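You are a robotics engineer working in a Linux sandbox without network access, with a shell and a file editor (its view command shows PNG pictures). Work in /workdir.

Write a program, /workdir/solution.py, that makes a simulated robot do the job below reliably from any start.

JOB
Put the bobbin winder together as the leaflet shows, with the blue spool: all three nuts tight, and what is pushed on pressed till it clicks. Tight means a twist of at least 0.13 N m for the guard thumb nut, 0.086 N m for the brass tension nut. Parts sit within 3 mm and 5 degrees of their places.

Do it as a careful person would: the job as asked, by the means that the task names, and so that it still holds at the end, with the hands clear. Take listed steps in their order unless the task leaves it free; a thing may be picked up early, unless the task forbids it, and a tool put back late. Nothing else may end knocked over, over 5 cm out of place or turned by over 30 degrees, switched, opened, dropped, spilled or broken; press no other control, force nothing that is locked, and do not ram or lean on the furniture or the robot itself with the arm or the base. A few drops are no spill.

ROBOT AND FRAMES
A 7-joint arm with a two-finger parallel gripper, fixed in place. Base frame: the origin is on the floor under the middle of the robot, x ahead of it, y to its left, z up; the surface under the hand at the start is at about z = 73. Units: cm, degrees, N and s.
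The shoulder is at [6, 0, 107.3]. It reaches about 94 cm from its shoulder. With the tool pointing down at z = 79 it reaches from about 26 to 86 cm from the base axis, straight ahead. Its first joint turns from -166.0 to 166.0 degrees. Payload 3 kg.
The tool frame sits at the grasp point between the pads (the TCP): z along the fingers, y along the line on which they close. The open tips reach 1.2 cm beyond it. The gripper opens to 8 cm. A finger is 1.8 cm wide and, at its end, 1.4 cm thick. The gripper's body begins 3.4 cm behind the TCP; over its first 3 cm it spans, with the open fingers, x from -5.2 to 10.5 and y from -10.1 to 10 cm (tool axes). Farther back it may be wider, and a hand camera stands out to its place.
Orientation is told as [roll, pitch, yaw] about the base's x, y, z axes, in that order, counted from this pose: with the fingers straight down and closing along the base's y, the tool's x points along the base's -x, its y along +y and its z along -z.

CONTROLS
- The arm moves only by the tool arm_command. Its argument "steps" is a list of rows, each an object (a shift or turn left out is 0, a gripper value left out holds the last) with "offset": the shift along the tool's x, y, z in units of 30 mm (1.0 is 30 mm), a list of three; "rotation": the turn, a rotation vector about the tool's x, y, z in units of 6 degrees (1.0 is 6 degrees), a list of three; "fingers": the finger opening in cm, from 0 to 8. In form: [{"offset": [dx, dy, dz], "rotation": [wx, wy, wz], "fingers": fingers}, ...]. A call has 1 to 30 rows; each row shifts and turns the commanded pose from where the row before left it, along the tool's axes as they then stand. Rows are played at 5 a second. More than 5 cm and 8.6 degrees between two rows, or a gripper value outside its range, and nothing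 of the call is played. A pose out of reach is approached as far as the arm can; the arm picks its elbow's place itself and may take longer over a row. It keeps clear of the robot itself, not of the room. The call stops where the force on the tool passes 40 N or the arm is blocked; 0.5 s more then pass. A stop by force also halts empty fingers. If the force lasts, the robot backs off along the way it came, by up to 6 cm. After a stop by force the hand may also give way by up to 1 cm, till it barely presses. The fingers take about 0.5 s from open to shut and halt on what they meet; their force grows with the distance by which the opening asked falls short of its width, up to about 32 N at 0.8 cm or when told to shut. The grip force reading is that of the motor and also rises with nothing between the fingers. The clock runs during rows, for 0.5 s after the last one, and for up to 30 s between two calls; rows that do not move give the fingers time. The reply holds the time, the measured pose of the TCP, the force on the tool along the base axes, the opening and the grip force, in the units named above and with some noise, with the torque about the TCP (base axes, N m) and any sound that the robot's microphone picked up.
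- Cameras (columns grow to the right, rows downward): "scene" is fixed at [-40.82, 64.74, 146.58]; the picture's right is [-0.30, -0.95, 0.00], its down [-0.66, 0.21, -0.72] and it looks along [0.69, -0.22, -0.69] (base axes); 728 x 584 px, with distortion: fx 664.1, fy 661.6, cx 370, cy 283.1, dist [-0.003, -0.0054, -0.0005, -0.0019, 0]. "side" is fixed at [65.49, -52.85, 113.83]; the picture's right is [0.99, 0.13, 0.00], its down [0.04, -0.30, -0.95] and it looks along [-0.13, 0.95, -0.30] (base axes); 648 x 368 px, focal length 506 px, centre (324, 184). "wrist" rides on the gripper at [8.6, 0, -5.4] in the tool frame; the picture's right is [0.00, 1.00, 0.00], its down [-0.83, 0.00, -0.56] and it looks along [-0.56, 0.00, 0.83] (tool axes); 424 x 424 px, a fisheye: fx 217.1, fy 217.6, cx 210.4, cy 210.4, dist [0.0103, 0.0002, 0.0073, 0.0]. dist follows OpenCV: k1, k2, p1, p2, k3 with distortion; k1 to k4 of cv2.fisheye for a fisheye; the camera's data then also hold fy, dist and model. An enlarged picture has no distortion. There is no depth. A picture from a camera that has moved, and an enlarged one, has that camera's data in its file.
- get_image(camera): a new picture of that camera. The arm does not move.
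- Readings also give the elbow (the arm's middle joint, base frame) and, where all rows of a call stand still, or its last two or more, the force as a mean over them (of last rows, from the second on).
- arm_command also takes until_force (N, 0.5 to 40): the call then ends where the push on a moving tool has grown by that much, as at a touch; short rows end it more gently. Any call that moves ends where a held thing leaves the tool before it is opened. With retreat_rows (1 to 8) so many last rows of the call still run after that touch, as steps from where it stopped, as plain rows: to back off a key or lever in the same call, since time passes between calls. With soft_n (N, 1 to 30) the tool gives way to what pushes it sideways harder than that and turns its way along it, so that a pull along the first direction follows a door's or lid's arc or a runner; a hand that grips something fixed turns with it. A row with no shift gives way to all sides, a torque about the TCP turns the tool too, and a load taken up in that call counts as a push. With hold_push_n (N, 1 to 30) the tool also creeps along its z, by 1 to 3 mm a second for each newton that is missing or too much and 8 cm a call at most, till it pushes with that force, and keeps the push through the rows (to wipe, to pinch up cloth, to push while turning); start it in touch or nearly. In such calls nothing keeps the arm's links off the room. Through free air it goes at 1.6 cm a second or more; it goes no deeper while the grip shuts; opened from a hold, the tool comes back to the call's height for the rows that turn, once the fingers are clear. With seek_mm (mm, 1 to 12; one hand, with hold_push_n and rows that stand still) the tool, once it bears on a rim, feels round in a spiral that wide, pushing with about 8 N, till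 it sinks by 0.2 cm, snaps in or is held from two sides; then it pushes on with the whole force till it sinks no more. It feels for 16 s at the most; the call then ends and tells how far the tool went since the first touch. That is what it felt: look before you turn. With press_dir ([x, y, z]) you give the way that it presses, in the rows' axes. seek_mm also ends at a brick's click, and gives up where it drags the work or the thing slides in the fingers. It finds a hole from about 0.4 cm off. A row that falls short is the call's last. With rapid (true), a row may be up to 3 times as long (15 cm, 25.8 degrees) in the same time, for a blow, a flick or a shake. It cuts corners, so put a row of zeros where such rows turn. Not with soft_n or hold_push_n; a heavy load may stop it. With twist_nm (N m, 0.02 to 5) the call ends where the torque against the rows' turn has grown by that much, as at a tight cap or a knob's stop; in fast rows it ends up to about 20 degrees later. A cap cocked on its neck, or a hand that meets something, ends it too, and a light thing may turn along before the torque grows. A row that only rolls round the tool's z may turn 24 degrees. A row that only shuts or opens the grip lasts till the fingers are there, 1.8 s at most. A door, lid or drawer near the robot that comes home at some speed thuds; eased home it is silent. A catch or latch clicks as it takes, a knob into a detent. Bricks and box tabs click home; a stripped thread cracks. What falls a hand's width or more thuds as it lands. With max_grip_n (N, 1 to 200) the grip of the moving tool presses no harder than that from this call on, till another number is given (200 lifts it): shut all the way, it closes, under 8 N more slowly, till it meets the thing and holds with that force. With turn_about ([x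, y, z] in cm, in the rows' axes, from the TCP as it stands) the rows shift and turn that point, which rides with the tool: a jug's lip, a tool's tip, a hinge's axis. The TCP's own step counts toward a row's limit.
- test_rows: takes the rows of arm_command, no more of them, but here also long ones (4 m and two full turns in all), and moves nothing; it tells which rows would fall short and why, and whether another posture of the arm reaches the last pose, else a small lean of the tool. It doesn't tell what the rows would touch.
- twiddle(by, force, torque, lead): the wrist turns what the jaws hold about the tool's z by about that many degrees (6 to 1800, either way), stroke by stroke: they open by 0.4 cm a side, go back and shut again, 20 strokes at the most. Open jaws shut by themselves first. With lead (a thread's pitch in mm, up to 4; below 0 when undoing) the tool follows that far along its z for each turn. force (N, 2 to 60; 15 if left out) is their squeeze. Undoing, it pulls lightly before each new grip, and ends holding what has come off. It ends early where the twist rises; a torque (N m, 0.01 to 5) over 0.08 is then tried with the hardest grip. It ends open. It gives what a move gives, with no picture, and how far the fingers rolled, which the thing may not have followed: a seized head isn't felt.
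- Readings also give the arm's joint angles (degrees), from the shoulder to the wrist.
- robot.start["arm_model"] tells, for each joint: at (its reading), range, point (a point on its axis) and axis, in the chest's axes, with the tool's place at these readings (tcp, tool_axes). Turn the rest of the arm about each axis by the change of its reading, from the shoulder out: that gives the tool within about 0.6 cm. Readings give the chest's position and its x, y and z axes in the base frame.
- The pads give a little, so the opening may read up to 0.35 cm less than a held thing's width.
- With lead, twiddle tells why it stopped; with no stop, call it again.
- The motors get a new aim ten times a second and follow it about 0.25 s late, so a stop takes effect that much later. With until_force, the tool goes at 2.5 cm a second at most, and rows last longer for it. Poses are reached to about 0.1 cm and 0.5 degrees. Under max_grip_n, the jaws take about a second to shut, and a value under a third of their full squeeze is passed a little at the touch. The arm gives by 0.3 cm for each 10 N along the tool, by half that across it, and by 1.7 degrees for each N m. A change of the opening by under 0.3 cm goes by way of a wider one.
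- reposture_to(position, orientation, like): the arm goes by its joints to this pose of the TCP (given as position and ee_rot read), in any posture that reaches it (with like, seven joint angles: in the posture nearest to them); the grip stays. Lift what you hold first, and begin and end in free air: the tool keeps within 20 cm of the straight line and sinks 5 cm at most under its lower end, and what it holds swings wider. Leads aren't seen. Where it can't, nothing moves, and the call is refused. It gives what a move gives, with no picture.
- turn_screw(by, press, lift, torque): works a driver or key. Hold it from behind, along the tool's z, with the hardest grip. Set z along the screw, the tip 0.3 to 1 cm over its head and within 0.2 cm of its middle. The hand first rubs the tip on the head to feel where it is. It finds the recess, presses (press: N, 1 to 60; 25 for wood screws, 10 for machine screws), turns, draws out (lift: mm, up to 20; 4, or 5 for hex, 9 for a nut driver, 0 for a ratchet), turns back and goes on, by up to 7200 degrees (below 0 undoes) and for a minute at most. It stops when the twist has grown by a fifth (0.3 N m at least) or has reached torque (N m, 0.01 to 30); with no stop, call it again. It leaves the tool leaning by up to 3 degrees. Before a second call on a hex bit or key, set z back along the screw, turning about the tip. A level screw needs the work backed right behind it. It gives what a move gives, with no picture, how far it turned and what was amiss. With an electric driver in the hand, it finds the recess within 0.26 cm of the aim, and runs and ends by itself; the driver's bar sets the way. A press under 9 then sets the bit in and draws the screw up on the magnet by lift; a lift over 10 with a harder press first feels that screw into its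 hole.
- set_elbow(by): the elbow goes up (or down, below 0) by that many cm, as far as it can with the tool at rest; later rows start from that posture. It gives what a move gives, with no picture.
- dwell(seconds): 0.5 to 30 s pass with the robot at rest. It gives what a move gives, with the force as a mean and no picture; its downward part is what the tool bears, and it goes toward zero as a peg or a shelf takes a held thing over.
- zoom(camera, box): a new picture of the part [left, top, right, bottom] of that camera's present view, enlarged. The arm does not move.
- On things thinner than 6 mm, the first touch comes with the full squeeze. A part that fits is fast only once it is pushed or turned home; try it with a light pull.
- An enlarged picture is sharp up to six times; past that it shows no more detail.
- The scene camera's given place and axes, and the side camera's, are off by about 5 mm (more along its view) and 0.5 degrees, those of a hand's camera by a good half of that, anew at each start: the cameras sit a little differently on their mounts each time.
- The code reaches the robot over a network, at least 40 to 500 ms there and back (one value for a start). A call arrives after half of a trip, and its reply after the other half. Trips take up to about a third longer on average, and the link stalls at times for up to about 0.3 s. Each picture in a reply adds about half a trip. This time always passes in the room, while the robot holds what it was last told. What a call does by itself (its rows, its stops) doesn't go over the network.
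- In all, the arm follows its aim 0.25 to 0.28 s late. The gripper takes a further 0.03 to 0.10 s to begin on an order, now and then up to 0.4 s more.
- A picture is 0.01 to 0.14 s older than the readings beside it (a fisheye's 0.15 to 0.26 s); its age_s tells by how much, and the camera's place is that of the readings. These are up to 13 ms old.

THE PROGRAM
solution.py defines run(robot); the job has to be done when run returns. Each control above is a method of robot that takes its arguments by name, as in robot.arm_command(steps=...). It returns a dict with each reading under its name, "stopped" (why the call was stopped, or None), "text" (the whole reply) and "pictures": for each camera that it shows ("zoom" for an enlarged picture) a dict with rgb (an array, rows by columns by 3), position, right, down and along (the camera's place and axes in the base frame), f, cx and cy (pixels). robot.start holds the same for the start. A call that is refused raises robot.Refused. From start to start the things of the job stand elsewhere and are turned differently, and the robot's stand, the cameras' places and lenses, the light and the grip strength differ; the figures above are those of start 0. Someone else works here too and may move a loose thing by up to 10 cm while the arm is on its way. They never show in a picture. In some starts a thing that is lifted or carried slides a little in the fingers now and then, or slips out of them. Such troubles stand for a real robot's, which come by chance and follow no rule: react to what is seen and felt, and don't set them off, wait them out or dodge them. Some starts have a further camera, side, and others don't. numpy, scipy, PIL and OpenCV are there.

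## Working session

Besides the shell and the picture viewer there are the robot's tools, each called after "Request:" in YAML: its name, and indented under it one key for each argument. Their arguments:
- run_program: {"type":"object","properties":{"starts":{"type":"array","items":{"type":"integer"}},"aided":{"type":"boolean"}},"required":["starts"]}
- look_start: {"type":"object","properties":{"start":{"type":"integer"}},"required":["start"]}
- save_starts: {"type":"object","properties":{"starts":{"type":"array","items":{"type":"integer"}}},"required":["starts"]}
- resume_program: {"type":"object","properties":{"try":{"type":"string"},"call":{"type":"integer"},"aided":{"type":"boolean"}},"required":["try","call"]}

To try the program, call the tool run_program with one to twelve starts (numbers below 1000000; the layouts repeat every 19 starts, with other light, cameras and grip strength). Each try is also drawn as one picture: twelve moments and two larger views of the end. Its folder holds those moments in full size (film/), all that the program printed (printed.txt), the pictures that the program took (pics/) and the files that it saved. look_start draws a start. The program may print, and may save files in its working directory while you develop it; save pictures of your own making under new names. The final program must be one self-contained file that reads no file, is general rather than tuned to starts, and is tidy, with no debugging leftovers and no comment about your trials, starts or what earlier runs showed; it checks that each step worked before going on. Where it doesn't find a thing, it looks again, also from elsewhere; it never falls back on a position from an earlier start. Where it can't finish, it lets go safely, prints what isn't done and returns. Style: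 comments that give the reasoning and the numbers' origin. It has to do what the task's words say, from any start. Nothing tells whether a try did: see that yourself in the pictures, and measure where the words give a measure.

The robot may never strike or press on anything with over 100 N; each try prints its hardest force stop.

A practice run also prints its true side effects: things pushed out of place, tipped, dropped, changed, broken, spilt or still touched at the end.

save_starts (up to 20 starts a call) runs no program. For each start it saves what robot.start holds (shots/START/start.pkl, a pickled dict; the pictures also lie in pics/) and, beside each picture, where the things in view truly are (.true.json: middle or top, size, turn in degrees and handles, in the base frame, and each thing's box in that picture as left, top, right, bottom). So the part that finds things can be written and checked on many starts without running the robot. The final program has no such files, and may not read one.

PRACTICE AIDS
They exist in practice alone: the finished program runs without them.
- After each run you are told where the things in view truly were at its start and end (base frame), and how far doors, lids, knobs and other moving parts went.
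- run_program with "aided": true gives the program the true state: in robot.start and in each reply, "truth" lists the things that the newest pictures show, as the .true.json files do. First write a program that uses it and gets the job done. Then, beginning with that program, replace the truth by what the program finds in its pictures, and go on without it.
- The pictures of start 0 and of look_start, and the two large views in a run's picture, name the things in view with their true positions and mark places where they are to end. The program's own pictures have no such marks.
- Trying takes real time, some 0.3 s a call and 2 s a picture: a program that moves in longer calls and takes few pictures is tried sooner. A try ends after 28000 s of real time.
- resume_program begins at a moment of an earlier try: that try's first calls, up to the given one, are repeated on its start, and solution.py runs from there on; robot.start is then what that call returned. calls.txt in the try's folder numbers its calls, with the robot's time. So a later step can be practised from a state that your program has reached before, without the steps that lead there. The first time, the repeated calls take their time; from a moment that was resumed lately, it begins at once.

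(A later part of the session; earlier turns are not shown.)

```bash
cd /workdir && cat src/f_room.py src/h_parts.py
```

```text
# ----------------------------------------------------------------------------------------------
# What stands where, and whether the hand has room.
# ----------------------------------------------------------------------------------------------

def box_skin(xs, ys, zs, spacing):
    """Points on the faces of a box."""
    ticks = [np.linspace(a, b, int(np.ceil(abs(b - a) / spacing)) + 1) for a, b in (xs, ys, zs)]
    grid = np.stack(np.meshgrid(*ticks, indexing='ij'), -1)
    skin = np.ones(grid.shape[:3], bool)
    skin[1:-1, 1:-1, 1:-1] = False
    return grid[skin]


def hand_skin():
    """Points on the hand behind the fingers, in the tool's frame, as the side camera shows it."""
    palm = box_skin((-1.9, 1.9), (-10.2, 10.2), (-10.8, -3.5), 0.7)
    palm[:, 0] *= np.interp(palm[:, 2], (-10.8, -3.5), (2.7 / 1.9, 1.0))
    corners = np.array([(9.6, -5.0), (10.9, -7.0), (8.8, -8.5), (7.5, -6.6), (9.6, -5.0), (8.8, -8.5), (2.7, -9.2)])
    camera = [(x, y, z) for a, b in zip(corners, corners[1:]) for x, z in np.linspace(a, b, 6) for y in (-1.4, 0, 1.4)]
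    wrist = [circle(0, 0, z, 5.0, 1.5)[0] for z in np.arange(-11, -26, -2.0)]
    return np.vstack([palm, camera, box_skin((-5.2, -2.9), (-2, 2), (-8.3, -4.5), 0.9),
                      box_skin((-2.5, 2.5), (-8.8, 10.7), (-14.5, -10.8), 1.9), *wrist])


HAND = hand_skin()


@functools.cache
def finger_skin(gap):
    """Points on the fingers at an opening; what touches reaches the task's 1.2 cm beyond the TCP."""
    return np.vstack([box_skin((-min(a, 0.9), min(a, 0.9)), (y - b, y + b), (z0, TIP if z1 > 0 else z1), 0.45)
                      for _, y, z0, z1, a, b in finger_shape(gap).boxes])


class Room:
    """What is known of the table and all that stands on it."""

    def __init__(self):
        self.level = TABLE
        self.table = self.leaflet = self.body = None
        self.boards = []
        self.loose = [Thing(step.kind) for step in STEPS] + [Thing(KINDS['green spool'])]
        self.mounted = []               # things whose poses count from the body's

    def solids(self, skip=()):
        """The shapes and poses of all that is known, but for the things (or the shape BODY) in `skip`."""
        solids = [(LEAFLET, self.leaflet), (BODY, self.body), *zip(BOARDS, self.boards)]
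        return ([(shape, pose) for shape, pose in solids if pose is not None and shape not in skip]
                + [(thing.shape, self.body * thing.pose) for thing in self.mounted if thing not in skip]
                + [(thing.shape, thing.pose) for thing in self.loose if not thing.lost and thing not in skip])

    def base(self, step):
        """The mounted part on which a step's part goes, if any."""
        return next((thing for thing in self.mounted if thing.kind.name == step.on), None)

    def winder(self):
        """The body's fittings and the parts on them as one shape."""
        pieces, boxes, holes = list(BODY_TOP.pieces), [], list(BODY_TOP.holes)
        for thing in self.mounted:
            x, y, z = thing.pose.p
            pieces += list(thing.shape.pieces + (x, y, z, z, 0, 0))
            boxes += list(thing.shape.boxes + (x, y, z, z, 0, 0))
        return Shape(pieces, boxes, holes)

    @property
    def ceiling(self):
        """The height of the highest thing on the body."""
        return self.level + BODY_HEIGHT + max([BODY.top] + [thing.pose.p[2] + thing.shape.top for thing in self.mounted])

    def ground(self, points):
        """The height of the table or board under points."""
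        on_board = np.any([within(board, BOARD_SIZE, points) for board in self.boards], 0)
        return self.level + BOARD_HEIGHT * on_board

    def under_leaflet(self, points):
        """Which points lie over the leaflet's foot, a sheet that reaches back from its lower edge."""
        return within(self.leaflet * LEAFLET_LEAN.inverse() * Pose((0, 12, 0)), (21.5, 12.0), points)

    def perches(self, kind=None):
        """The places on the boards that take a kind of part, or any: pegs for flat rings, sockets for spigots."""
        pegs = [self.boards[0] * Pose((*peg, PEG_SHOULDER)) for peg in PEGS]
        sockets = [board * Pose((*socket, SOCKET_FLOOR)) for board, socket in zip(self.boards, SOCKETS)]
        return pegs * (kind is None or kind.shape in (DISC, FELT)) + sockets * (kind is None or kind.shape in SPIGOTS)

    def vacant(self, points, thing):
        """Whether the ground under points is level, on the table and free of all but one thing."""
        ground = self.ground(np.vstack([points + 0.4 * by for by in (X, -X, Y, -Y)]))
        floor = flat(points) + Z * ground[0]
        return (np.ptp(ground) == 0 and within(self.table, TABLE_SIZE, floor, -2.5).all()
                and self.clearance(floor + 1.0 * Z, [thing], 1.0) > 0.95
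                and all(np.linalg.norm(floor - other.middle, axis=1).min() > min(other.shape.size, 3.0) + 1.0
                        for other in self.loose if other is not thing and not other.lost))

    def clearance(self, points, skip=(), enough=3.0):
        """How near points come to anything, up to `enough`."""
        nearest = min(enough, points[:, 2].min() - self.level)
        low, high = points.min(0), points.max(0)
        for shape, pose in self.solids(skip):
            middle = pose(shape.middle)
            if norm(middle - np.clip(middle, low, high)) > shape.size + nearest:
                continue
            local = pose.local(points)
            near = (local[:, 2] < shape.top + nearest) & (np.hypot(local[:, 0], local[:, 1]) < shape.radius + nearest)
            if near.any():
                nearest = min(nearest, shape.distance(local[near]).min())
            if nearest < 0:
                break
        return nearest


# ----------------------------------------------------------------------------------------------
# Telling the parts apart.
# ----------------------------------------------------------------------------------------------

# Tints counted from the table's. A colour has a second, paler entry where the light glares on it.
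PALETTE = [('grey', -0.8, 0.1), ('grey', -0.42, 0.12), ('grey', -0.15, 0.05), ('grey', 0.15, -0.05),
           ('red', 0.7, 1.1), ('red', 0.35, 0.7), ('brass', 0.9, -0.65), ('brass', 0.1, -0.42),
           ('teal', -1.25, -0.6), ('teal', -0.85, -0.25), ('green', -0.55, -0.95), ('blue', -1.1, 0.62)]


def colour_shares(tint):
    nearest = np.linalg.norm(tint[:, None] - np.array([entry[1:] for entry in PALETTE]), axis=2).argmin(1)
    shares = collections.Counter()
    for entry, count in zip(PALETTE, np.bincount(nearest, minlength=len(PALETTE))):
        shares[entry[0]] += count / max(len(tint), 1)
    return shares


def grown(mask, pixels):
    return np.uint8(cv2.distanceTransform(1 - mask, cv2.DIST_L2, 3) <= max(pixels, 1.0))


class Evidence:
    """A view, and which of its pixels are still to be accounted for by some part."""

    def __init__(self, view, room, skip=()):
        self.view = view
        view.blockers = room.solids(skip)
        rows, columns = view.rgb.shape[:2]
        ground = view.on_plane(np.stack(np.meshgrid(np.arange(columns), np.arange(rows)), -1), room.level)
        self.on_table = within(room.table, TABLE_SIZE, ground, -0.5) & ~room.under_leaflet(ground)
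        self.open = grown(view.silhouette(finger_shape(view.gap), view.tool), 0.4 * view.scale(view.tool.p)) == 0
        for shape, pose in view.blockers:
            if shape not in BOARDS:
                self.cover(shape, pose)

    def cover(self, shape, pose):
        if self.view.camera.local(pose(shape.middle))[2] > 1.0:
            margin = min(0.3 * self.view.scale(pose(shape.middle)), 8)
            self.open &= grown(self.view.silhouette(shape, pose), margin) == 0

    @property
    def unexplained(self):
        return np.where(self.open & self.on_table, self.view.foreign, np.float32(np.nan))


class Chip:
    """A small, coarse window of a view round a spot, in which many guesses can be tried quickly."""
    SCALE = 7.0     # pixels to the cm

    def __init__(self, item, spot, half):
        self.view, side = item.view, 2 * round(half * self.SCALE)
        self.zoom = self.SCALE / self.view.scale(spot)
        self.corner = self.view.project(spot) - side / 2 / self.zoom
        signed = cv2.GaussianBlur(np.nan_to_num(item.unexplained - 0.5), (0, 0), 0.4 / self.zoom)
        matrix = np.column_stack([np.eye(2) * self.zoom, (0.5 - self.corner) * self.zoom - 0.5])
        self.signed = cv2.warpAffine(signed, matrix, (side, side))

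    def response(self, shape, pose, shifts):
        """For level shifts of a pose, how much less like wood its silhouette is than a ring round it."""
        inner = self.view.silhouette(shape, pose, self.corner, self.signed.shape, self.zoom)
        wider = grown(inner, 0.3 * self.SCALE)
        if not 0 < inner.sum() < wider.sum():
            return np.zeros(shifts.shape[:2], np.float32)
        x, y, width, height = cv2.boundingRect(wider)
        kernel = inner / np.float32(inner.sum()) - (wider - inner) / np.float32((wider - inner).sum())
        middle = pose(shape.middle)
        moved = (self.view.project(middle + shifts) - self.view.project(middle)) * self.zoom
        pad = int(np.abs(moved).max()) + 1
        around = np.pad(self.signed, pad)[y:y + height + 2 * pad, x:x + width + 2 * pad]
        scores = cv2.matchTemplate(around, kernel[y:y + height, x:x + width], cv2.TM_CCORR)
        return cv2.remap(scores, np.float32(moved + pad), None, cv2.INTER_LINEAR)


def slide(chips, shape, pose, slack):
    """The pose within `slack` of the given one whose silhouette does best, with its score."""
    ticks = np.linspace(-slack, slack, 21)
    shifts = np.stack([*np.meshgrid(ticks, ticks), np.zeros((len(ticks),) * 2)], -1)
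    scores = sum(chip.response(shape, pose, shifts) for chip in chips) / len(chips)
    cell = np.unravel_index(scores.argmax(), scores.shape)
    return float(scores[cell]), pose.shifted(shifts[cell])


def sharpest(views, point):
    return [view for view in views if view.scale(point) > max(other.scale(point) for other in views) / 2]


def likeness(evidence, kind, pose):
    """How well a part at a pose accounts for the pictures, up to 1: by its silhouette against the wood,
    by its edges and by its colour. None if too little of it would be in sight."""
    cover, spill, tints_seen, shades, best_share, sight = [], [], [], [], 0.0, 0.0
    for item in evidence:
        view = item.view
        inner = view.silhouette(kind.shape, pose)
        shown = (inner > 0) & item.open
        if shown.sum() < max(0.3 * inner.sum(), 12):
            continue
        sight = max(sight, shown.sum() / inner.sum())
        width = 2 * round(0.25 * view.scale(pose.p)) + 1
        ring = cv2.dilate(inner, np.ones((width, width))) > inner
        cover.append(view.foreign[shown])
        spill.append(view.foreign[ring & item.open & item.on_table])
        shades.append(view.shade[shown].mean())
        tints_seen.append(view.tint[shown][::max(1, shown.sum() // 200)])
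        best_share = max(best_share, colour_shares(tints_seen[-1])[kind.colour])
    if sight < 0.4:
        return None
    spill = np.concatenate(spill)
    silhouette = np.concatenate(cover).mean() - spill.sum() / max(len(spill), 1)
    shares, shade = colour_shares(np.vstack(tints_seen)), np.mean(shades)
    wrong = 1 - sum(shares[colour] for colour in {'grey', kind.colour})
    flaws = wrong + 0.3 * max(0.0, 1 - best_share / 0.1) + max(0.0, kind.shades[0] - shade, shade - kind.shades[1])
    edges = agreement(sharpest([item.view for item in evidence], pose.p), kind.shape, pose)[0]
    return 0.4 * silhouette + 0.6 * edges - flaws


def resting_tilts(shape):
    """The tilts at which a shape can lie on a table: on a long side of its profile's hull."""
    if len(shape.boxes):
        return [0.0, 180.0]
    profile = [(side * r, z) for _, _, z0, z1, r0, r1 in shape.pieces for z, r in ((z0, r0), (z1, r1)) for side in (-1, 1)]
    hull = cv2.convexHull(np.float32(profile))[:, 0]
    tilts = {0}
    for a, b in zip(hull, np.roll(hull, -1, 0)):
        side = b - a
        if norm(side) > 0.95 and 0.0 < (shape.middle[1:] - a) @ side / (side @ side) < 1.0:
            tilts.add(abs(round(np.degrees(np.arctan2(side[1], side[0])))))
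    return sorted(tilts)


TIPPINGS = np.array([turn(slope * heading(a)) for slope in (0, 3, 5, 7, 10, 14, 19, 25, 32) for a in range(0, 360, 15)])


def settled(room, shape, pose):
    """Tips an upright part the way that brings its middle lowest, as when one side is up on a board's edge."""
    middle = pose(shape.middle)
    rim = pose(shape.points[::len(shape.points) // 80 + 1]) - middle
    points = flat(middle) + rim @ TIPPINGS.transpose(0, 2, 1)
    heights = (room.ground(points) - points[..., 2]).max(1)
    R = TIPPINGS[heights.argmin()] @ pose.R
    return Pose(flat(middle) + Z * heights.min() - R @ shape.middle, R)


def guesses(room, kind, spot, eye):
    """The ways in which a part could rest where the eye sees a spot."""
    shape, poses = kind.shape, []
    around = min(shape.radius, 2.0) * np.array([heading(a) for a in range(0, 360, 45)])
    heights = np.unique(room.ground(spot + around))
    for tilt in resting_tilts(shape):
        if kind.reversible and tilt > 91:
            continue
        turns = 1 if tilt % 180 == 0 and kind.symmetry != 1 else 8 if kind.reversible or kind.symmetry == 1 else 16
        for yaw in np.arange(turns) * 22.5:
            pose = Pose((0, 0, 0), turn(Z * yaw) @ turn(Y * tilt) @ turn(Z * 90))
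            pose = pose.shifted(flat(spot - pose(shape.middle)) - Z * shape.lowest(pose))
            poses += [pose.shifted(Z * z) for z in heights]
            if tilt == 0 and shape.squat:
                tipped = [settled(room, shape, pose.shifted(by)) for by in [0 * X, *around[::2] / 3]]
                poses += [pose for pose in tipped if pose.tilt > 1]
    # A tall part shows beyond its foot.
    nearer = [flat(eye - spot) * (pose(shape.middle)[2] - spot[2]) / (eye[2] - spot[2]) for pose in poses]
    poses += [pose.shifted(by) for pose, by in zip(poses, nearer) if norm(by) > 1.0]
    return poses + [perch for perch in room.perches(kind) if norm(flat(perch.p - spot)) < 2.5]


def oddness(room, kind, pose):
    """What speaks against a pose: a squat part seldom leaves its foot, and none floats or sinks into the ground."""
    if any(norm(perch.p - pose.p) < 0.5 for perch in room.perches(kind)):
        return 0.0
    points = pose(kind.shape.points)
    gap = (points[:, 2] - room.ground(points)).min()
    taken = any(norm(flat(perch.p - pose(kind.shape.middle))) < 1.2 for perch in room.perches())
    return 0.12 * (kind.shape.squat and pose.tilt > 45) + 0.4 * np.clip(abs(gap) - 0.25, 0, 0.6) + 0.25 * taken


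def spins(kind, pose):
    """The poses that a part's outline hardly tells from this one, but its edges do: the post's eye any way
    round; the guard end for end, and slid by as much as takes its large hole for the same."""
    if kind.symmetry == 1:
        return [pose.shifted(pose.R[:, 0] * slid).turned(pose.axis * by) for by in (0, 180) for slid in (0, -1, 1, -2, 2)]
    return [pose.turned(pose.axis * by) for by in range(0, 180, 30 if kind.symmetry else 180)]


def recognise(evidence, room, kinds, spot, slack=2.0):
    """For the kinds of part that could be at a spot: {kind: (likeness, pose)}."""
    evidence = [item for item in evidence if item.view.inside(item.view.project(spot), 3)]
    if not evidence:
        return {}
    views, chips = [item.view for item in evidence], [Chip(item, spot, 10.0) for item in evidence]
    eye = np.mean([view.camera.p for view in views], 0)
    slid = [(*slide(chips, kind.shape, pose, slack), kind) for kind in kinds for pose in guesses(room, kind, spot, eye)]
    least = max(0.15, max(score for score, _, _ in slid) - 0.3)
    results, tried = {}, collections.defaultdict(list)

    def offer(kind, pose):
        pose = fit(views, kind.shape, pose, LEANING if 2 < pose.tilt < 45 else SETTLING, 0.3)
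        pose = fit(sharpest(views, spot), kind.shape, pose, RESTING, 0.12)      # far views may be 1 mm off
        mark = (likeness(evidence, kind, pose) or 0.0) - oddness(room, kind, pose)
        if mark > results.get(kind, (0.0,))[0]:
            results[kind] = mark, pose

    for _, pose, kind in sorted(((score - oddness(room, kind, pose), pose, kind) for score, pose, kind in slid
                                 if score > least), key=lambda guess: -guess[0]):
        shape = kind.shape
        if len(tried[kind]) == 3 or any(norm(pose.p - other.p) < 0.35 + 0.2 * shape.size
                                        and angle_between(pose.axis, other.axis) < (4 if pose.tilt < 45 else 25)
                                        for other in tried[kind]):
            continue
        tried[kind].append(pose)
        if kind.symmetry == 1 or 45 < pose.tilt < 135:      # a long outline needs a finer yaw than the guesses have
            pose = max((slide(chips, shape, pose.turned(Z * yaw, pose(shape.middle)), 0.8)
                        for yaw in np.arange(-12, 13, 3)), key=lambda slid: slid[0])[1]
        for way in spins(kind, pose):
            offer(kind, way)
    for kind in sorted(results, key=lambda kind: -results[kind][0])[:2]:
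        if results[kind][0] < 0.65:     # it may have been caught by the edge of its shadow
            pose = results[kind][1]
            for by in (X, -X, Y, -Y):
                offer(kind, pose.shifted(by * min(0.6, 0.2 * kind.shape.size)))
    return results


SETTLING, LEANING = (1.0, 1.0, 0.03, 1.0, 1.0, 20.0), (1.0, 1.0, 0.1, 10.0, 10.0, 20.0)


def seeds(evidence, room, middle, half):
    """Where the pictures show something that no known thing accounts for: (spot, extent) of each patch."""
    plan = Plan([item.view for item in evidence], middle, half)
    layer = plan.draw([item.unexplained for item in evidence], room.level + 1.0, 0.0)
    # Fill the parts' bores, then wipe out the thin shadows along the boards' edges.
    layer = cv2.morphologyEx(layer, cv2.MORPH_CLOSE, np.ones((3, 3)))
    layer = cv2.morphologyEx(layer, cv2.MORPH_OPEN, cv2.getStructuringElement(cv2.MORPH_CROSS, (3, 3)))
    layer = cv2.GaussianBlur(layer, (0, 0), 1.0)
    count, labels = cv2.connectedComponents(np.uint8(layer > 0.3))
    depth = cv2.GaussianBlur(cv2.distanceTransform(np.uint8(labels > 0), cv2.DIST_L2, 5), (0, 0), 1.0)
    patches = []
    for label in range(1, count):
        inside = labels == label
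        points, weights = plan.points[inside], depth[inside]
        if layer[inside].sum() * CELL ** 2 > 0.45:      # half of what the spring, the smallest part, covers
            spot = points[weights > 0.9 * weights.max()]
            spot = spot[np.linalg.norm(spot - spot.mean(0), axis=1).argmin()]
            patches.append((spot + Z * (room.level + 1.0), np.linalg.norm(points - spot, axis=1).max()))
    return patches


LIKELY = 0.35
```

```bash
cd /workdir && cat src/i_plans.py src/j_scout.py
```

```text
# ----------------------------------------------------------------------------------------------
# Choosing how to take a part and where to put it. Lower costs are better.
# ----------------------------------------------------------------------------------------------

# `yaw` is about the way the fingers close and `lean` counts from the part's axis. Where room or reach is
# lacking, the guard is taken off its middle (`shift`), and any part with the pads' edge (`short`) or askew.
Grip = collections.namedtuple('Grip', 'yaw lean shift short skew')
LEANS = (0, 15, 25, 35, 45, 53, 62, 70, 80, 90)
HAND_ROOM = 0.3                     # the least that the hand keeps from anything
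RELEASE = 0.8                       # how much wider than a part the fingers open to let it go


def bare_grip(thing, grip):
    """The tool's pose for a grip, without regard to what is in the way, and the part's width between the pads."""
    kind, pose, wish = thing.kind, thing.pose, heading(grip.yaw)
    if kind.symmetry == 1:
        line = pose.R[:, 1]
    elif pose.tilt > 12:            # the hand is 20 cm wide, so only a level line leaves it room
        line = unit(cross(Z, pose.axis))
    else:
        line = unit(wish - (wish @ pose.axis) * pose.axis)
    line = turn(Z * grip.skew) @ line * np.sign(line @ wish)
    up = Z if grip.skew else pose.axis
    down = unit((up @ line) * line - up)
    R = np.column_stack([cross(line, down), line, down]) @ turn(-Y * grip.lean)
    pivot, width, skew = pose((grip.shift, 0, kind.pivot)), kind.width, np.radians(abs(grip.skew))
    if kind.symmetry == 1:
        width = (width + 1.4 * np.sin(skew)) / np.cos(skew)
    elif skew:
        across = (pose(thing.shape.corners) - pivot) @ line
        pivot, width = pivot + line * (across.max() + across.min()) / 2, np.ptp(across)
    return Pose(pivot - (kind.tips + TIP - kind.pivot) * R[:, 2] - grip.short * unit(flat(R[:, 2])), R), width


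def pad_cover(thing, grip, tool):
    """The length of the part that the pads cover; their edge may miss a round part's middle by a little."""
    low, high = thing.kind.band
    line = tool.local(thing.pose([(grip.shift, 0, z) for z in np.linspace(low, high, 40)]))
    beyond = min(0.1 * thing.kind.width, 0.3) * (grip.short > 0)
    covered = (np.abs(line[:, 0]) < 0.85 + beyond) & (line[:, 2] > TIP - PAD) & (line[:, 2] < TIP + beyond)
    return (high - low) * covered.mean()


def take(room, thing, grip):
    """(cost, tool's pose, opening) of a grip raised till the fingertips are free, or None if it has no room."""
    options, (lowest, width) = [], bare_grip(thing, grip)
    for opening, cost in ((min(width + 1.6, 8.0), 0.0), (min(width + 0.9, 8.0), 0.5)):
        tool, fingers = lowest, np.vstack([finger_skin(round(gap, 1)) for gap in (opening, min(width + 0.5, 8.0))])
        for _ in range(6):
            lacking = 0.15 - room.clearance(tool(fingers), enough=0.15)
            if lacking < 0.03:
                break
            tool, cost = tool.shifted(Z * lacking), cost + lacking
        if lacking >= 0.03 or pad_cover(thing, grip, tool) < min(0.35, np.ptp(thing.kind.band) / 2):
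            continue
        hand = room.clearance(tool(HAND), enough=1.5)
        if hand >= HAND_ROOM and within_reach(tool, -0.2):
            beside = room.clearance(tool(fingers) + 0.6 * Z, [thing], 0.7)
            options.append((cost + (1.5 - hand) + 4 * (0.7 - beside), tool, opening))
    return min(options, key=lambda option: option[0], default=None)


def posture_cost(tool):
    """Grows with the tool's tilt, towards the ends of joint 7's range and at the end of the arm's reach."""
    stretch, twist = posture(tool)
    twist = abs(twist - np.mean(TWIST_RANGE)) / (np.ptp(TWIST_RANGE) / 2)
    return angle_between(tool.axis, -Z) / 15 + twist ** 2 + 20 * max(0.0, twist - 1) + max(0.0, stretch - 70.8)


def cheapest_first(candidates, weigh):
    """Takes (cost so far, item) pairs and yields what `weigh` makes of the items, as (further cost, ...),
    cheapest first. An item is only weighed when it might be the next."""
    waiting = []
    for cost, item in [*sorted(candidates, key=lambda candidate: candidate[0]), (np.inf, None)]:
        waiting.sort(key=lambda entry: entry[0])
        while waiting and waiting[0][0] <= cost:
            yield waiting.pop(0)[1]
        weighed = item is not None and weigh(item)
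        if weighed:
            waiting.append((cost + weighed[0], (item, *weighed[1:])))


def grips(room, thing, most_lean, rough=False):
    """Yields (grip, tool's pose, opening) for the grips that have room; rough ones only serve to carry."""
    pose, shifts, skews = thing.pose, [0], [0]
    if thing.kind.symmetry == 1:
        yaws, shifts, skews = pose.yaw + np.array([-90, 90]), (0, -2.5, 2.5, -5, 5), (0, -15, 15, -28, 28)
    elif pose.tilt > 12:
        yaws, skews = bearing(pose.axis) + np.array([-90, 90]), (0, -20, 20, -40, 40, -60, 60, 90)
    else:
        yaws = np.arange(0, 360, 15)
    leans = {side * lean for lean in LEANS for side in (-1, 1) if lean <= most_lean}
    choices = itertools.product(yaws, leans, shifts, *(((0, 0.5), skews) if rough else ([0], [0])))
    tools = {grip: bare_grip(thing, grip)[0] for grip in itertools.starmap(Grip, choices)}
    return cheapest_first([(posture_cost(tool) + abs(grip.lean) / 30 * (not rough) + abs(grip.shift) / 3 + 4 * grip.short
                            + abs(grip.skew) / 8, grip) for grip, tool in tools.items()
                           if angle_between(tool.axis, -Z) < 56 and within_reach(tool, -0.3)],
                          lambda grip: take(room, thing, grip))


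def gripped(thing, grip, tool):
    """The part's pose in the tool's frame once the pads have centred and squared it."""
    hold = tool.inverse() * thing.pose
    pivot = hold((grip.shift, 0, thing.kind.pivot))
    hold = hold.turned(turn_vector(swing(hold.axis, hold.axis * (1, 0, 1))), pivot)
    if thing.kind.symmetry == 1:
        hold = hold.turned(turn_vector(swing(hold.R[:, 1], Y * np.sign(hold.R[1, 1]))), pivot)
    return hold.shifted(-Y * pivot[1])


class Place:
    """Where a part is to be put. Its pose may be turned about the vertical by any of `yaws`, a dict of their
    costs. `depth` is how far it slides onto a pin or into a hole on the way down, or 0 on open ground, and
    `guide` is the shape and pose of what has that pin or hole."""

    def __init__(self, pose, yaws, depth=0.0, guide=None):
        self.pose, self.yaws, self.depth, self.guide = pose, yaws, depth, guide

    def turned(self, thing, yaw):
        return self.pose.turned((self.pose.axis if self.depth else Z) * yaw, self.pose(thing.shape.middle))


ANY_YAW = dict.fromkeys(range(0, 360, 15), 0.0)
CAMERA = np.array([8.6, 0.0, -5.4])


def placings(room, thing, hold, place):
    """Yields (yaw, tool's pose) for the turns of a place at which the part and the hand have room."""
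    def weigh(yaw):
        tool, pose = tools[yaw], place.turned(thing, yaw)
        hand = room.clearance(tool(HAND), [thing], 1.5)
        # On open ground it does no harm if the fingertips touch a little before the part.
        fingers = tool(finger_skin(thing.kind.width + RELEASE)) + Z * (0.0 if place.depth else 0.3)
        if hand < HAND_ROOM or room.clearance(fingers, [thing], 0.1) < 0.0:
            return None
        cost = (1.5 - hand) + 4 * (0.6 - room.clearance(fingers + 0.6 * Z, [thing], 0.6))
        if not place.depth:
            return (cost, tool) if room.vacant(pose(thing.shape.points), thing) else None
        eye, mouth = tool(CAMERA) + Z * (place.depth + 2.0), pose((0, 0, place.depth + 0.1))[None]
        return cost + 1.5 * any(shape.hides(at.local(mouth), at.local(eye), 0.3).any() for shape, at in room.solids([thing])
                                if shape.distance(at.local(mouth)) > 0.5), tool

    tools = {yaw: place.turned(thing, yaw) * hold.inverse() for yaw in place.yaws}
    return cheapest_first([(place.yaws[yaw] + posture_cost(tool), yaw) for yaw, tool in tools.items()
                           if within_reach(tool) and within_reach(tool.shifted(Z * (place.depth + 4)))], weigh)


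def seat(room, step):
    """A step's place. One on another part goes by where that part was seen to be."""
    pose, guide = step.seat, (BODY_TOP, room.body)
    if step.on:
        base = room.base(step)
        pose, guide = base.pose * Pose(Z * (step.seat.p[2] + step.short - base.pose.p[2])), (base.shape, room.body * base.pose)
    yaws = dict.fromkeys(range(0, 360, 360 // step.kind.symmetry), 0.0) if step.kind.symmetry else ANY_YAW
    return Place(room.body * pose, yaws, step.depth, guide)


def seats(room, thing, step):
    return [seat(room, step)]


def open_spots(room, thing, count=10):
    """Level spots well within reach with room all round, the nearest first and none close to another."""
    spots = room.table([(x, y, 0) for x in np.arange(-54, 55, 2) for y in np.arange(-20, 21, 2)])
    around = np.vstack([circle(0, 0, 0, r, 0.8)[0] for r in np.linspace(0.5, min(thing.shape.size + 1.5, 4.0), 4)])
    chosen = []
    for spot in sorted(spots, key=lambda spot: norm(flat(spot - thing.middle)) + abs(radius(spot) - 60)):
        spot = flat(spot) + Z * room.ground(spot)
        if 45 < radius(spot) < 72 and all(norm(spot - other) > 4.5 for other in chosen) and room.vacant(spot + around, thing):
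            chosen.append(spot)
            if len(chosen) == count:
                break
    return chosen


def upright_rests(room, thing, step):
    """Places where a part can stand while the hand takes a better grip."""
    if thing.shape in SPIGOTS:
        holes = [perch for perch in room.perches(thing.kind)
                 if all(norm(other.pose.p - perch.p) > 2.0 for other in room.loose if other is not thing and not other.lost)]
        places = [Place(room.body * step.seat, ANY_YAW, step.depth, (BODY_TOP, room.body))]
        places += [Place(hole, ANY_YAW, step.depth, (SOCKET, hole.shifted(-Z * SOCKET_FLOOR))) for hole in holes]
        return [place for place in places if radius(place.pose.p) < 77]
    # Set down at the twist that it will have on the body, a guard can be taken with any grip that serves there.
    twist = room.body.yaw - azimuth(room.body.p)
    yaws = {yaw: abs(wrap(yaw)) / 40 for yaw in ANY_YAW} if thing.kind.symmetry else ANY_YAW
    return [Place(standing(spot, azimuth(spot) + twist), yaws) for spot in open_spots(room, thing)]


def nearer_rests(room, thing, step):
    """Places for a part just as it lies. With its top towards the robot, the hand can best lean over it."""
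    places = []
    for spot in open_spots(room, thing):
        pose = thing.pose.turned(Z * (azimuth(spot) + 180 - bearing(thing.pose.axis)))
        pose = pose.shifted(flat(spot - pose(thing.shape.middle)) + Z * (spot[2] - thing.shape.lowest(pose)))
        places.append(Place(pose, {yaw: abs(wrap(yaw)) / 20 * (pose.tilt > 45) for yaw in ANY_YAW}))
    return places


# The part's pose (one that is alike at both ends may be seen the other way up), how it is taken, where it
# goes (None for its seat) and the tool's pose there.
Move = collections.namedtuple('Move', 'pose grip tool place there rough')


@contextlib.contextmanager
def supposing(thing, pose):
    """Plans as if a thing were elsewhere."""
    known, thing.pose = thing.pose, pose
    try:
        yield
    finally:
        thing.pose = known


def best_move(room, thing, step, regripped, approve, last_stage=2):
    """The best approved way to get a part nearer to its seat, or None: straight there; else to stand
    somewhere for a better grip; else just to somewhere from where one of these will work."""
    poses = [thing.pose]
    if thing.kind.reversible:
        poses.append(thing.pose.turned(180 * thing.pose.R[:, 0], thing.middle))
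        poses = sorted((pose for pose in poses if pose.tilt < 110), key=lambda pose: pose.axis @ heading(azimuth(pose.p)))
    # The tilt of a small, squat part in the fingers is hard to see, so it should be known from the start.
    upright = poses[0].tilt < (4 if thing.shape.squat and not thing.kind.symmetry else 12)

    @functools.cache
    def leads_on(place, yaw):
        with supposing(thing, place.turned(thing, yaw)):
            return best_move(room, thing, step, True, lambda move: True, 1) is not None

    for stage, pose in itertools.product(range(not upright, last_stage + 1), poses):
        most_lean, rough = (45 if regripped else 15, 62, 90)[stage], stage == 2
        with supposing(thing, pose):
            places, hopeless = None, set()
            for grip, tool, _ in grips(room, thing, most_lean, rough):
                places = places or (seats, upright_rests, nearer_rests)[stage](room, thing, step)
                hold = tool.inverse() * pose if rough else gripped(thing, grip, tool)
                for place in places:
                    # What a lean allows at a place doesn't depend on the side from which a round part was taken.
                    if (grip.lean, place) in hopeless and not rough and not thing.kind.symmetry:
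                        continue
                    there = next((there for yaw, there in itertools.islice(placings(room, thing, hold, place), 4)
                                  if not rough or leads_on(place, yaw)), None)
                    move = Move(pose, grip, tool, place if stage else None, there, rough)
                    if there is None:
                        hopeless.add((grip.lean, place))
                    elif approve(move):
                        return move
    return None


# ----------------------------------------------------------------------------------------------
# Getting about and looking round.
# ----------------------------------------------------------------------------------------------

CARRY = 8.0         # the fingers and what they hold travel this far over the table, above any loose part
# Rounds over the table: the TCP's radius, height and lean, and the radius and half size of each picture.
# All are higher than the leaflet, which isn't known yet on the first round.
ROUNDS = [(58, 106, -15, [(46, 17), (75, 19)]), (66, 106, -28, [(52, 16), (78, 18)]), (50, 104, -10, [(40, 16), (68, 20)])]


class Scout:
    """Keeps the picture of the room up to date, and takes the hand through it."""

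    def __init__(self, robot):
        self.arm, self.room = Arm(robot), Room()
        self.held = None                # a thing whose pose counts from the tool's
        # The scene camera is aimed at the work, which tells where to start looking.
        scene = camera_pose(robot.start['pictures']['scene'])
        self.facing = azimuth(scene.p + scene.axis * (TABLE - scene.p[2]) / scene.axis[2])
        self.rounds = 0

    def bulk(self):
        """Points on all that moves with the tool, in its frame, with the fingers at any opening."""
        load = [self.held.pose(self.held.shape.corners)] if self.held else []
        return np.vstack([HAND, finger_skin(8.0), finger_skin(2.0), *load])

    def route(self, goal):
        """The legs of a way straight up, round the robot and straight down, no higher than needed; None if
        there is none. The arm lags by 0.25 s, so two still rows keep it from cutting a corner."""
        start, bulk, room = self.arm.aim, self.bulk(), self.room

        def free(pose):
            points = pose(bulk)
            return points[:, 2].min() > room.level + CARRY and room.clearance(points, enough=2.0) >= 1.5

        def lifted(pose, height, widest):
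            inward = max(0.0, radius(pose.p) - widest) * heading(azimuth(pose.p))
            return pose.shifted(Z * max(0.0, height - pose.p[2]) - inward)

        for widest, height in itertools.product((np.inf, 60.0), room.level + np.arange(CARRY + 1.5, 40, 2.5)):
            up, over = lifted(start, height, widest), lifted(goal, height, widest)
            across = arc(up, over)
            if all(within_reach(pose, -0.2) for pose in across) and all(map(free, [up, *across][::-1])):
                return straight(start, up) + [up] * 2, across + [over] * 2, straight(over, goal)
        return None

    def go(self, goal, fingers=None, rest=3):
        """Takes the hand to a pose. The fingers change their opening once they are up in free air."""
        legs = self.route(goal)
        if legs is None:
            raise Stuck('there is no free way for the hand')
        up, across, down = legs
        stopped = self.arm.follow(up + across + down, fingers, rest, len(up))
        if stopped or norm(self.arm.tool.p - goal.p) > 1.0:
            raise Stuck(f'the hand did not arrive ({stopped})')
        self.arm.raise_elbow()

    def look(self, point, half, skip=()):
        view = self.arm.look(point, half)
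        view.blockers = self.room.solids(skip)
        if self.held and self.held not in skip:
            view.blockers.append((self.held.shape, self.arm.tool * self.held.pose))
        return view

    def face(self, point, distance, twist=0.0, lean=0.0, off_axis=0.0, skip=()):
        """Takes the camera to where it sees a point, as near to the wished stance as the room allows."""
        changes = sorted(itertools.product((0, 25, -25, 55, -55, 90, -90, 135, 180), (0, 12, -12, 25, -25), (1, 1.3)),
                         key=lambda c: abs(c[0]) / 25 + abs(c[1]) / 12 + 5 * (c[2] - 1))
        bulk, around = self.bulk(), point + np.array([X, -X, Y, -Y]) * 0.8
        for blind in (False, True):
            for more_twist, more_lean, farther in changes:
                pose = self.arm.viewpoint(point, azimuth(point) + twist + more_twist, lean + more_lean,
                                          distance * farther, off_axis)
                eye = (pose * self.arm.lens.mount).p
                hidden = any(shape.hides(at.local(around), at.local(eye)).any() for shape, at in self.room.solids(skip))
                if (within_reach(pose, 1.5) and easy_twist(pose) and (blind or not hidden) and pose(bulk)[:, 2].min() > self.room.level + 12
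                        and self.room.clearance(pose(bulk)) > 2.0 and self.route(pose)):
                    return self.go(pose, None if self.held else 8.0, rest=4)
        raise Stuck('there is no room to look')

    def sweep(self):
        """Overlapping pictures of the whole table, from other places each time."""
        r, z, lean, tiles = ROUNDS[self.rounds % len(ROUNDS)]
        directions = self.facing + np.arange(-64, 65, 16) + (0, 6, -6, 3)[self.rounds % 4]
        self.rounds += 1
        if abs(wrap(azimuth(self.arm.tool.p) - directions[-1])) < abs(wrap(azimuth(self.arm.tool.p) - directions[0])):
            directions = directions[::-1]
        views = []
        for direction in directions:
            self.go(hand_pose(flat(SHOULDER) + r * heading(direction) + z * Z, direction, lean), 8.0)
            views += [self.look(flat(SHOULDER) + at * heading(direction) + self.room.level * Z, half) for at, half in tiles]
        return views

    def survey(self):
        """Finds the furniture and the body, calibrates the camera on the body, then finds the parts."""
        room = self.room
        for _ in ROUNDS:
            room.leaflet, room.boards = None, []
            views = self.sweep()
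            self.arm.lens.wood = table_tint(views)
            if find_furniture(room, views, self.facing):
                room.body = find_body(room, views, room.table.p, 60)
                if room.body is not None:
                    break
        else:
            raise Stuck('the table with the winder is not to be seen')
        self.calibrate()
        fit_furniture(room, views, 0.4)
        self.identify(views, room.table.p, 66)

    def calibrate(self):
        """Looks at the body from all round. The camera's given place is off by more than a pin's play."""
        room, views = self.room, []
        for twist, lean, distance, off_axis in ((-90, 0, 25, 0), (0, -25, 27, 10), (0, 25, 30, 0), (0, 0, 27, 15),
                                                (90, 0, 25, 0), (180, 0, 25, 0)):
            self.face(room.body.p + Z, distance, twist, lean, off_axis, skip=[BODY])
            views += [self.look(room.body((x, 0, 1)), 6.5, [BODY]) for x in (-5, 5)]
        rough = calibrate(views, BODY, room.body, [0.6, 0.5, 0.5, 0.4, 0.3, 0.3, 0.2])
        room.body = calibrate(views, BODY_TOP, rough, [0.2, 0.1, 0.1, 0.05, 0.05])
        room.level = room.body.p[2] - BODY_HEIGHT
        log('CAL', room.body.p, room.body.yaw, agreement(views, BODY_TOP, room.body), self.arm.lens.error.p, turn_vector(self.arm.lens.error.R))

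    def identify(self, views, middle, half):
        """Has a close look at each patch in the views that nothing accounts for, and shares out the
        lost things among them."""
        room = self.room
        evidence = [Evidence(view, room) for view in views]
        lost = [thing for thing in room.loose if thing.lost]
        kinds = list(dict.fromkeys(thing.kind for thing in lost))
        finds, visited = [], []
        for _ in range(3):      # parts that touch make one patch, so what is left of it gets another look
            patches = [patch for patch in seeds(evidence, room, middle, half)
                       if all(norm(patch[0] - spot) > 1.2 for spot in visited)]
            while patches:
                spot, extent = patches.pop(int(np.argmin([norm(p[0] - self.arm.tool.p) for p in patches])))
                visited.append(spot)
                self.face(spot, 22.0)
                TAG[0] = 'seed'
                close = Evidence(self.look(spot, np.clip(extent + 2.0, 3.5, 9.0)), room)
                for results in finds:
                    kind = max(results, key=lambda kind: results[kind][0])
                    close.cover(kind.shape, results[kind][1])
                results = recognise([close, *evidence], room, kinds, spot)
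                log('SEED', spot, round(extent, 1), [(k.name, round(float(m), 2), int(p.tilt)) for k, (m, p) in sorted(results.items(), key=lambda r: -r[1][0])[:3]])
                if results and max(mark for mark, _ in results.values()) > LIKELY:
                    finds.append(results)
                    kind = max(results, key=lambda kind: results[kind][0])
                    for item in evidence:
                        item.cover(kind.shape, results[kind][1])
        marks = np.array([[results.get(thing.kind, (0.0,))[0] for results in finds] for thing in lost])
        for row, column in zip(*linear_sum_assignment(marks.reshape(len(lost), -1), maximize=True)):
            thing = lost[row]
            if marks[row, column] > LIKELY:
                thing.pose, thing.lost = finds[column][thing.kind][1], False

    def review(self, views, middle, half):
        """Gives up the known things that are gone from the views, and looks for the lost ones in them."""
        for thing in self.room.loose:
            if not thing.lost and norm(flat(thing.middle - middle)) < half:
                evidence = [Evidence(view, self.room, [thing]) for view in views if view.inside(view.project(thing.middle))]
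                mark = likeness(evidence, thing.kind, thing.pose)
                thing.lost = mark is not None and mark < 0.15
                log('REVIEW', thing.kind.name, mark)
        self.identify(views, middle, half)

    def find(self, kind):
        """The nearest loose part of a kind. If all are lost, it looks where one last was, then everywhere."""
        things = [thing for thing in self.room.loose if thing.kind is kind]
        spots = [flat(thing.middle) + Z * self.room.level for thing in things if thing.pose is not None]
        for spot in [*spots, None, None, None]:
            if not all(thing.lost for thing in things):
                break
            TAG[0] = 'find'
            if spot is None:
                self.review(self.sweep(), self.room.table.p, 66)
                continue
            views = []
            for twist in (0, 100):
                self.face(spot, 34.0, twist)
                views.append(self.look(spot, 15.0))
            self.review(views, spot, 16)
        found = [thing for thing in things if not thing.lost]
        if not found:
            raise Missing(f'the {kind.name} is nowhere to be seen')
        return min(found, key=lambda thing: norm(thing.middle - self.room.body.p))

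    def see_body(self, point):
        """Checks that the body still stands where it did, by a picture round a point on it."""
        room, winder = self.room, self.room.winder()
        parts = [BODY, *room.mounted]
        TAG[0] = 'body'
        view = self.look(point, 9.0, parts)
        pose = fit([view], winder, room.body, RESTING, 0.25)
        mark, count = agreement([view], winder, pose)
        log('BODY', pose.p - room.body.p, pose.yaw - room.body.yaw, mark, count)
        if count < 150:
            return
        if mark > 0.35:
            room.body = pose
            return
        for twists in ((0, 100), (-60, 170)):
            views = []
            for twist in twists:
                self.face(room.body.p, 38.0, twist, skip=parts)
                views.append(self.look(room.body.p, 22.0, parts))
            pose = find_body(room, views, room.body.p, 30)
            if pose is not None:
                room.body = pose
                raise Stuck('the winder has been moved')
        raise Stuck('the winder is not to be seen')
```

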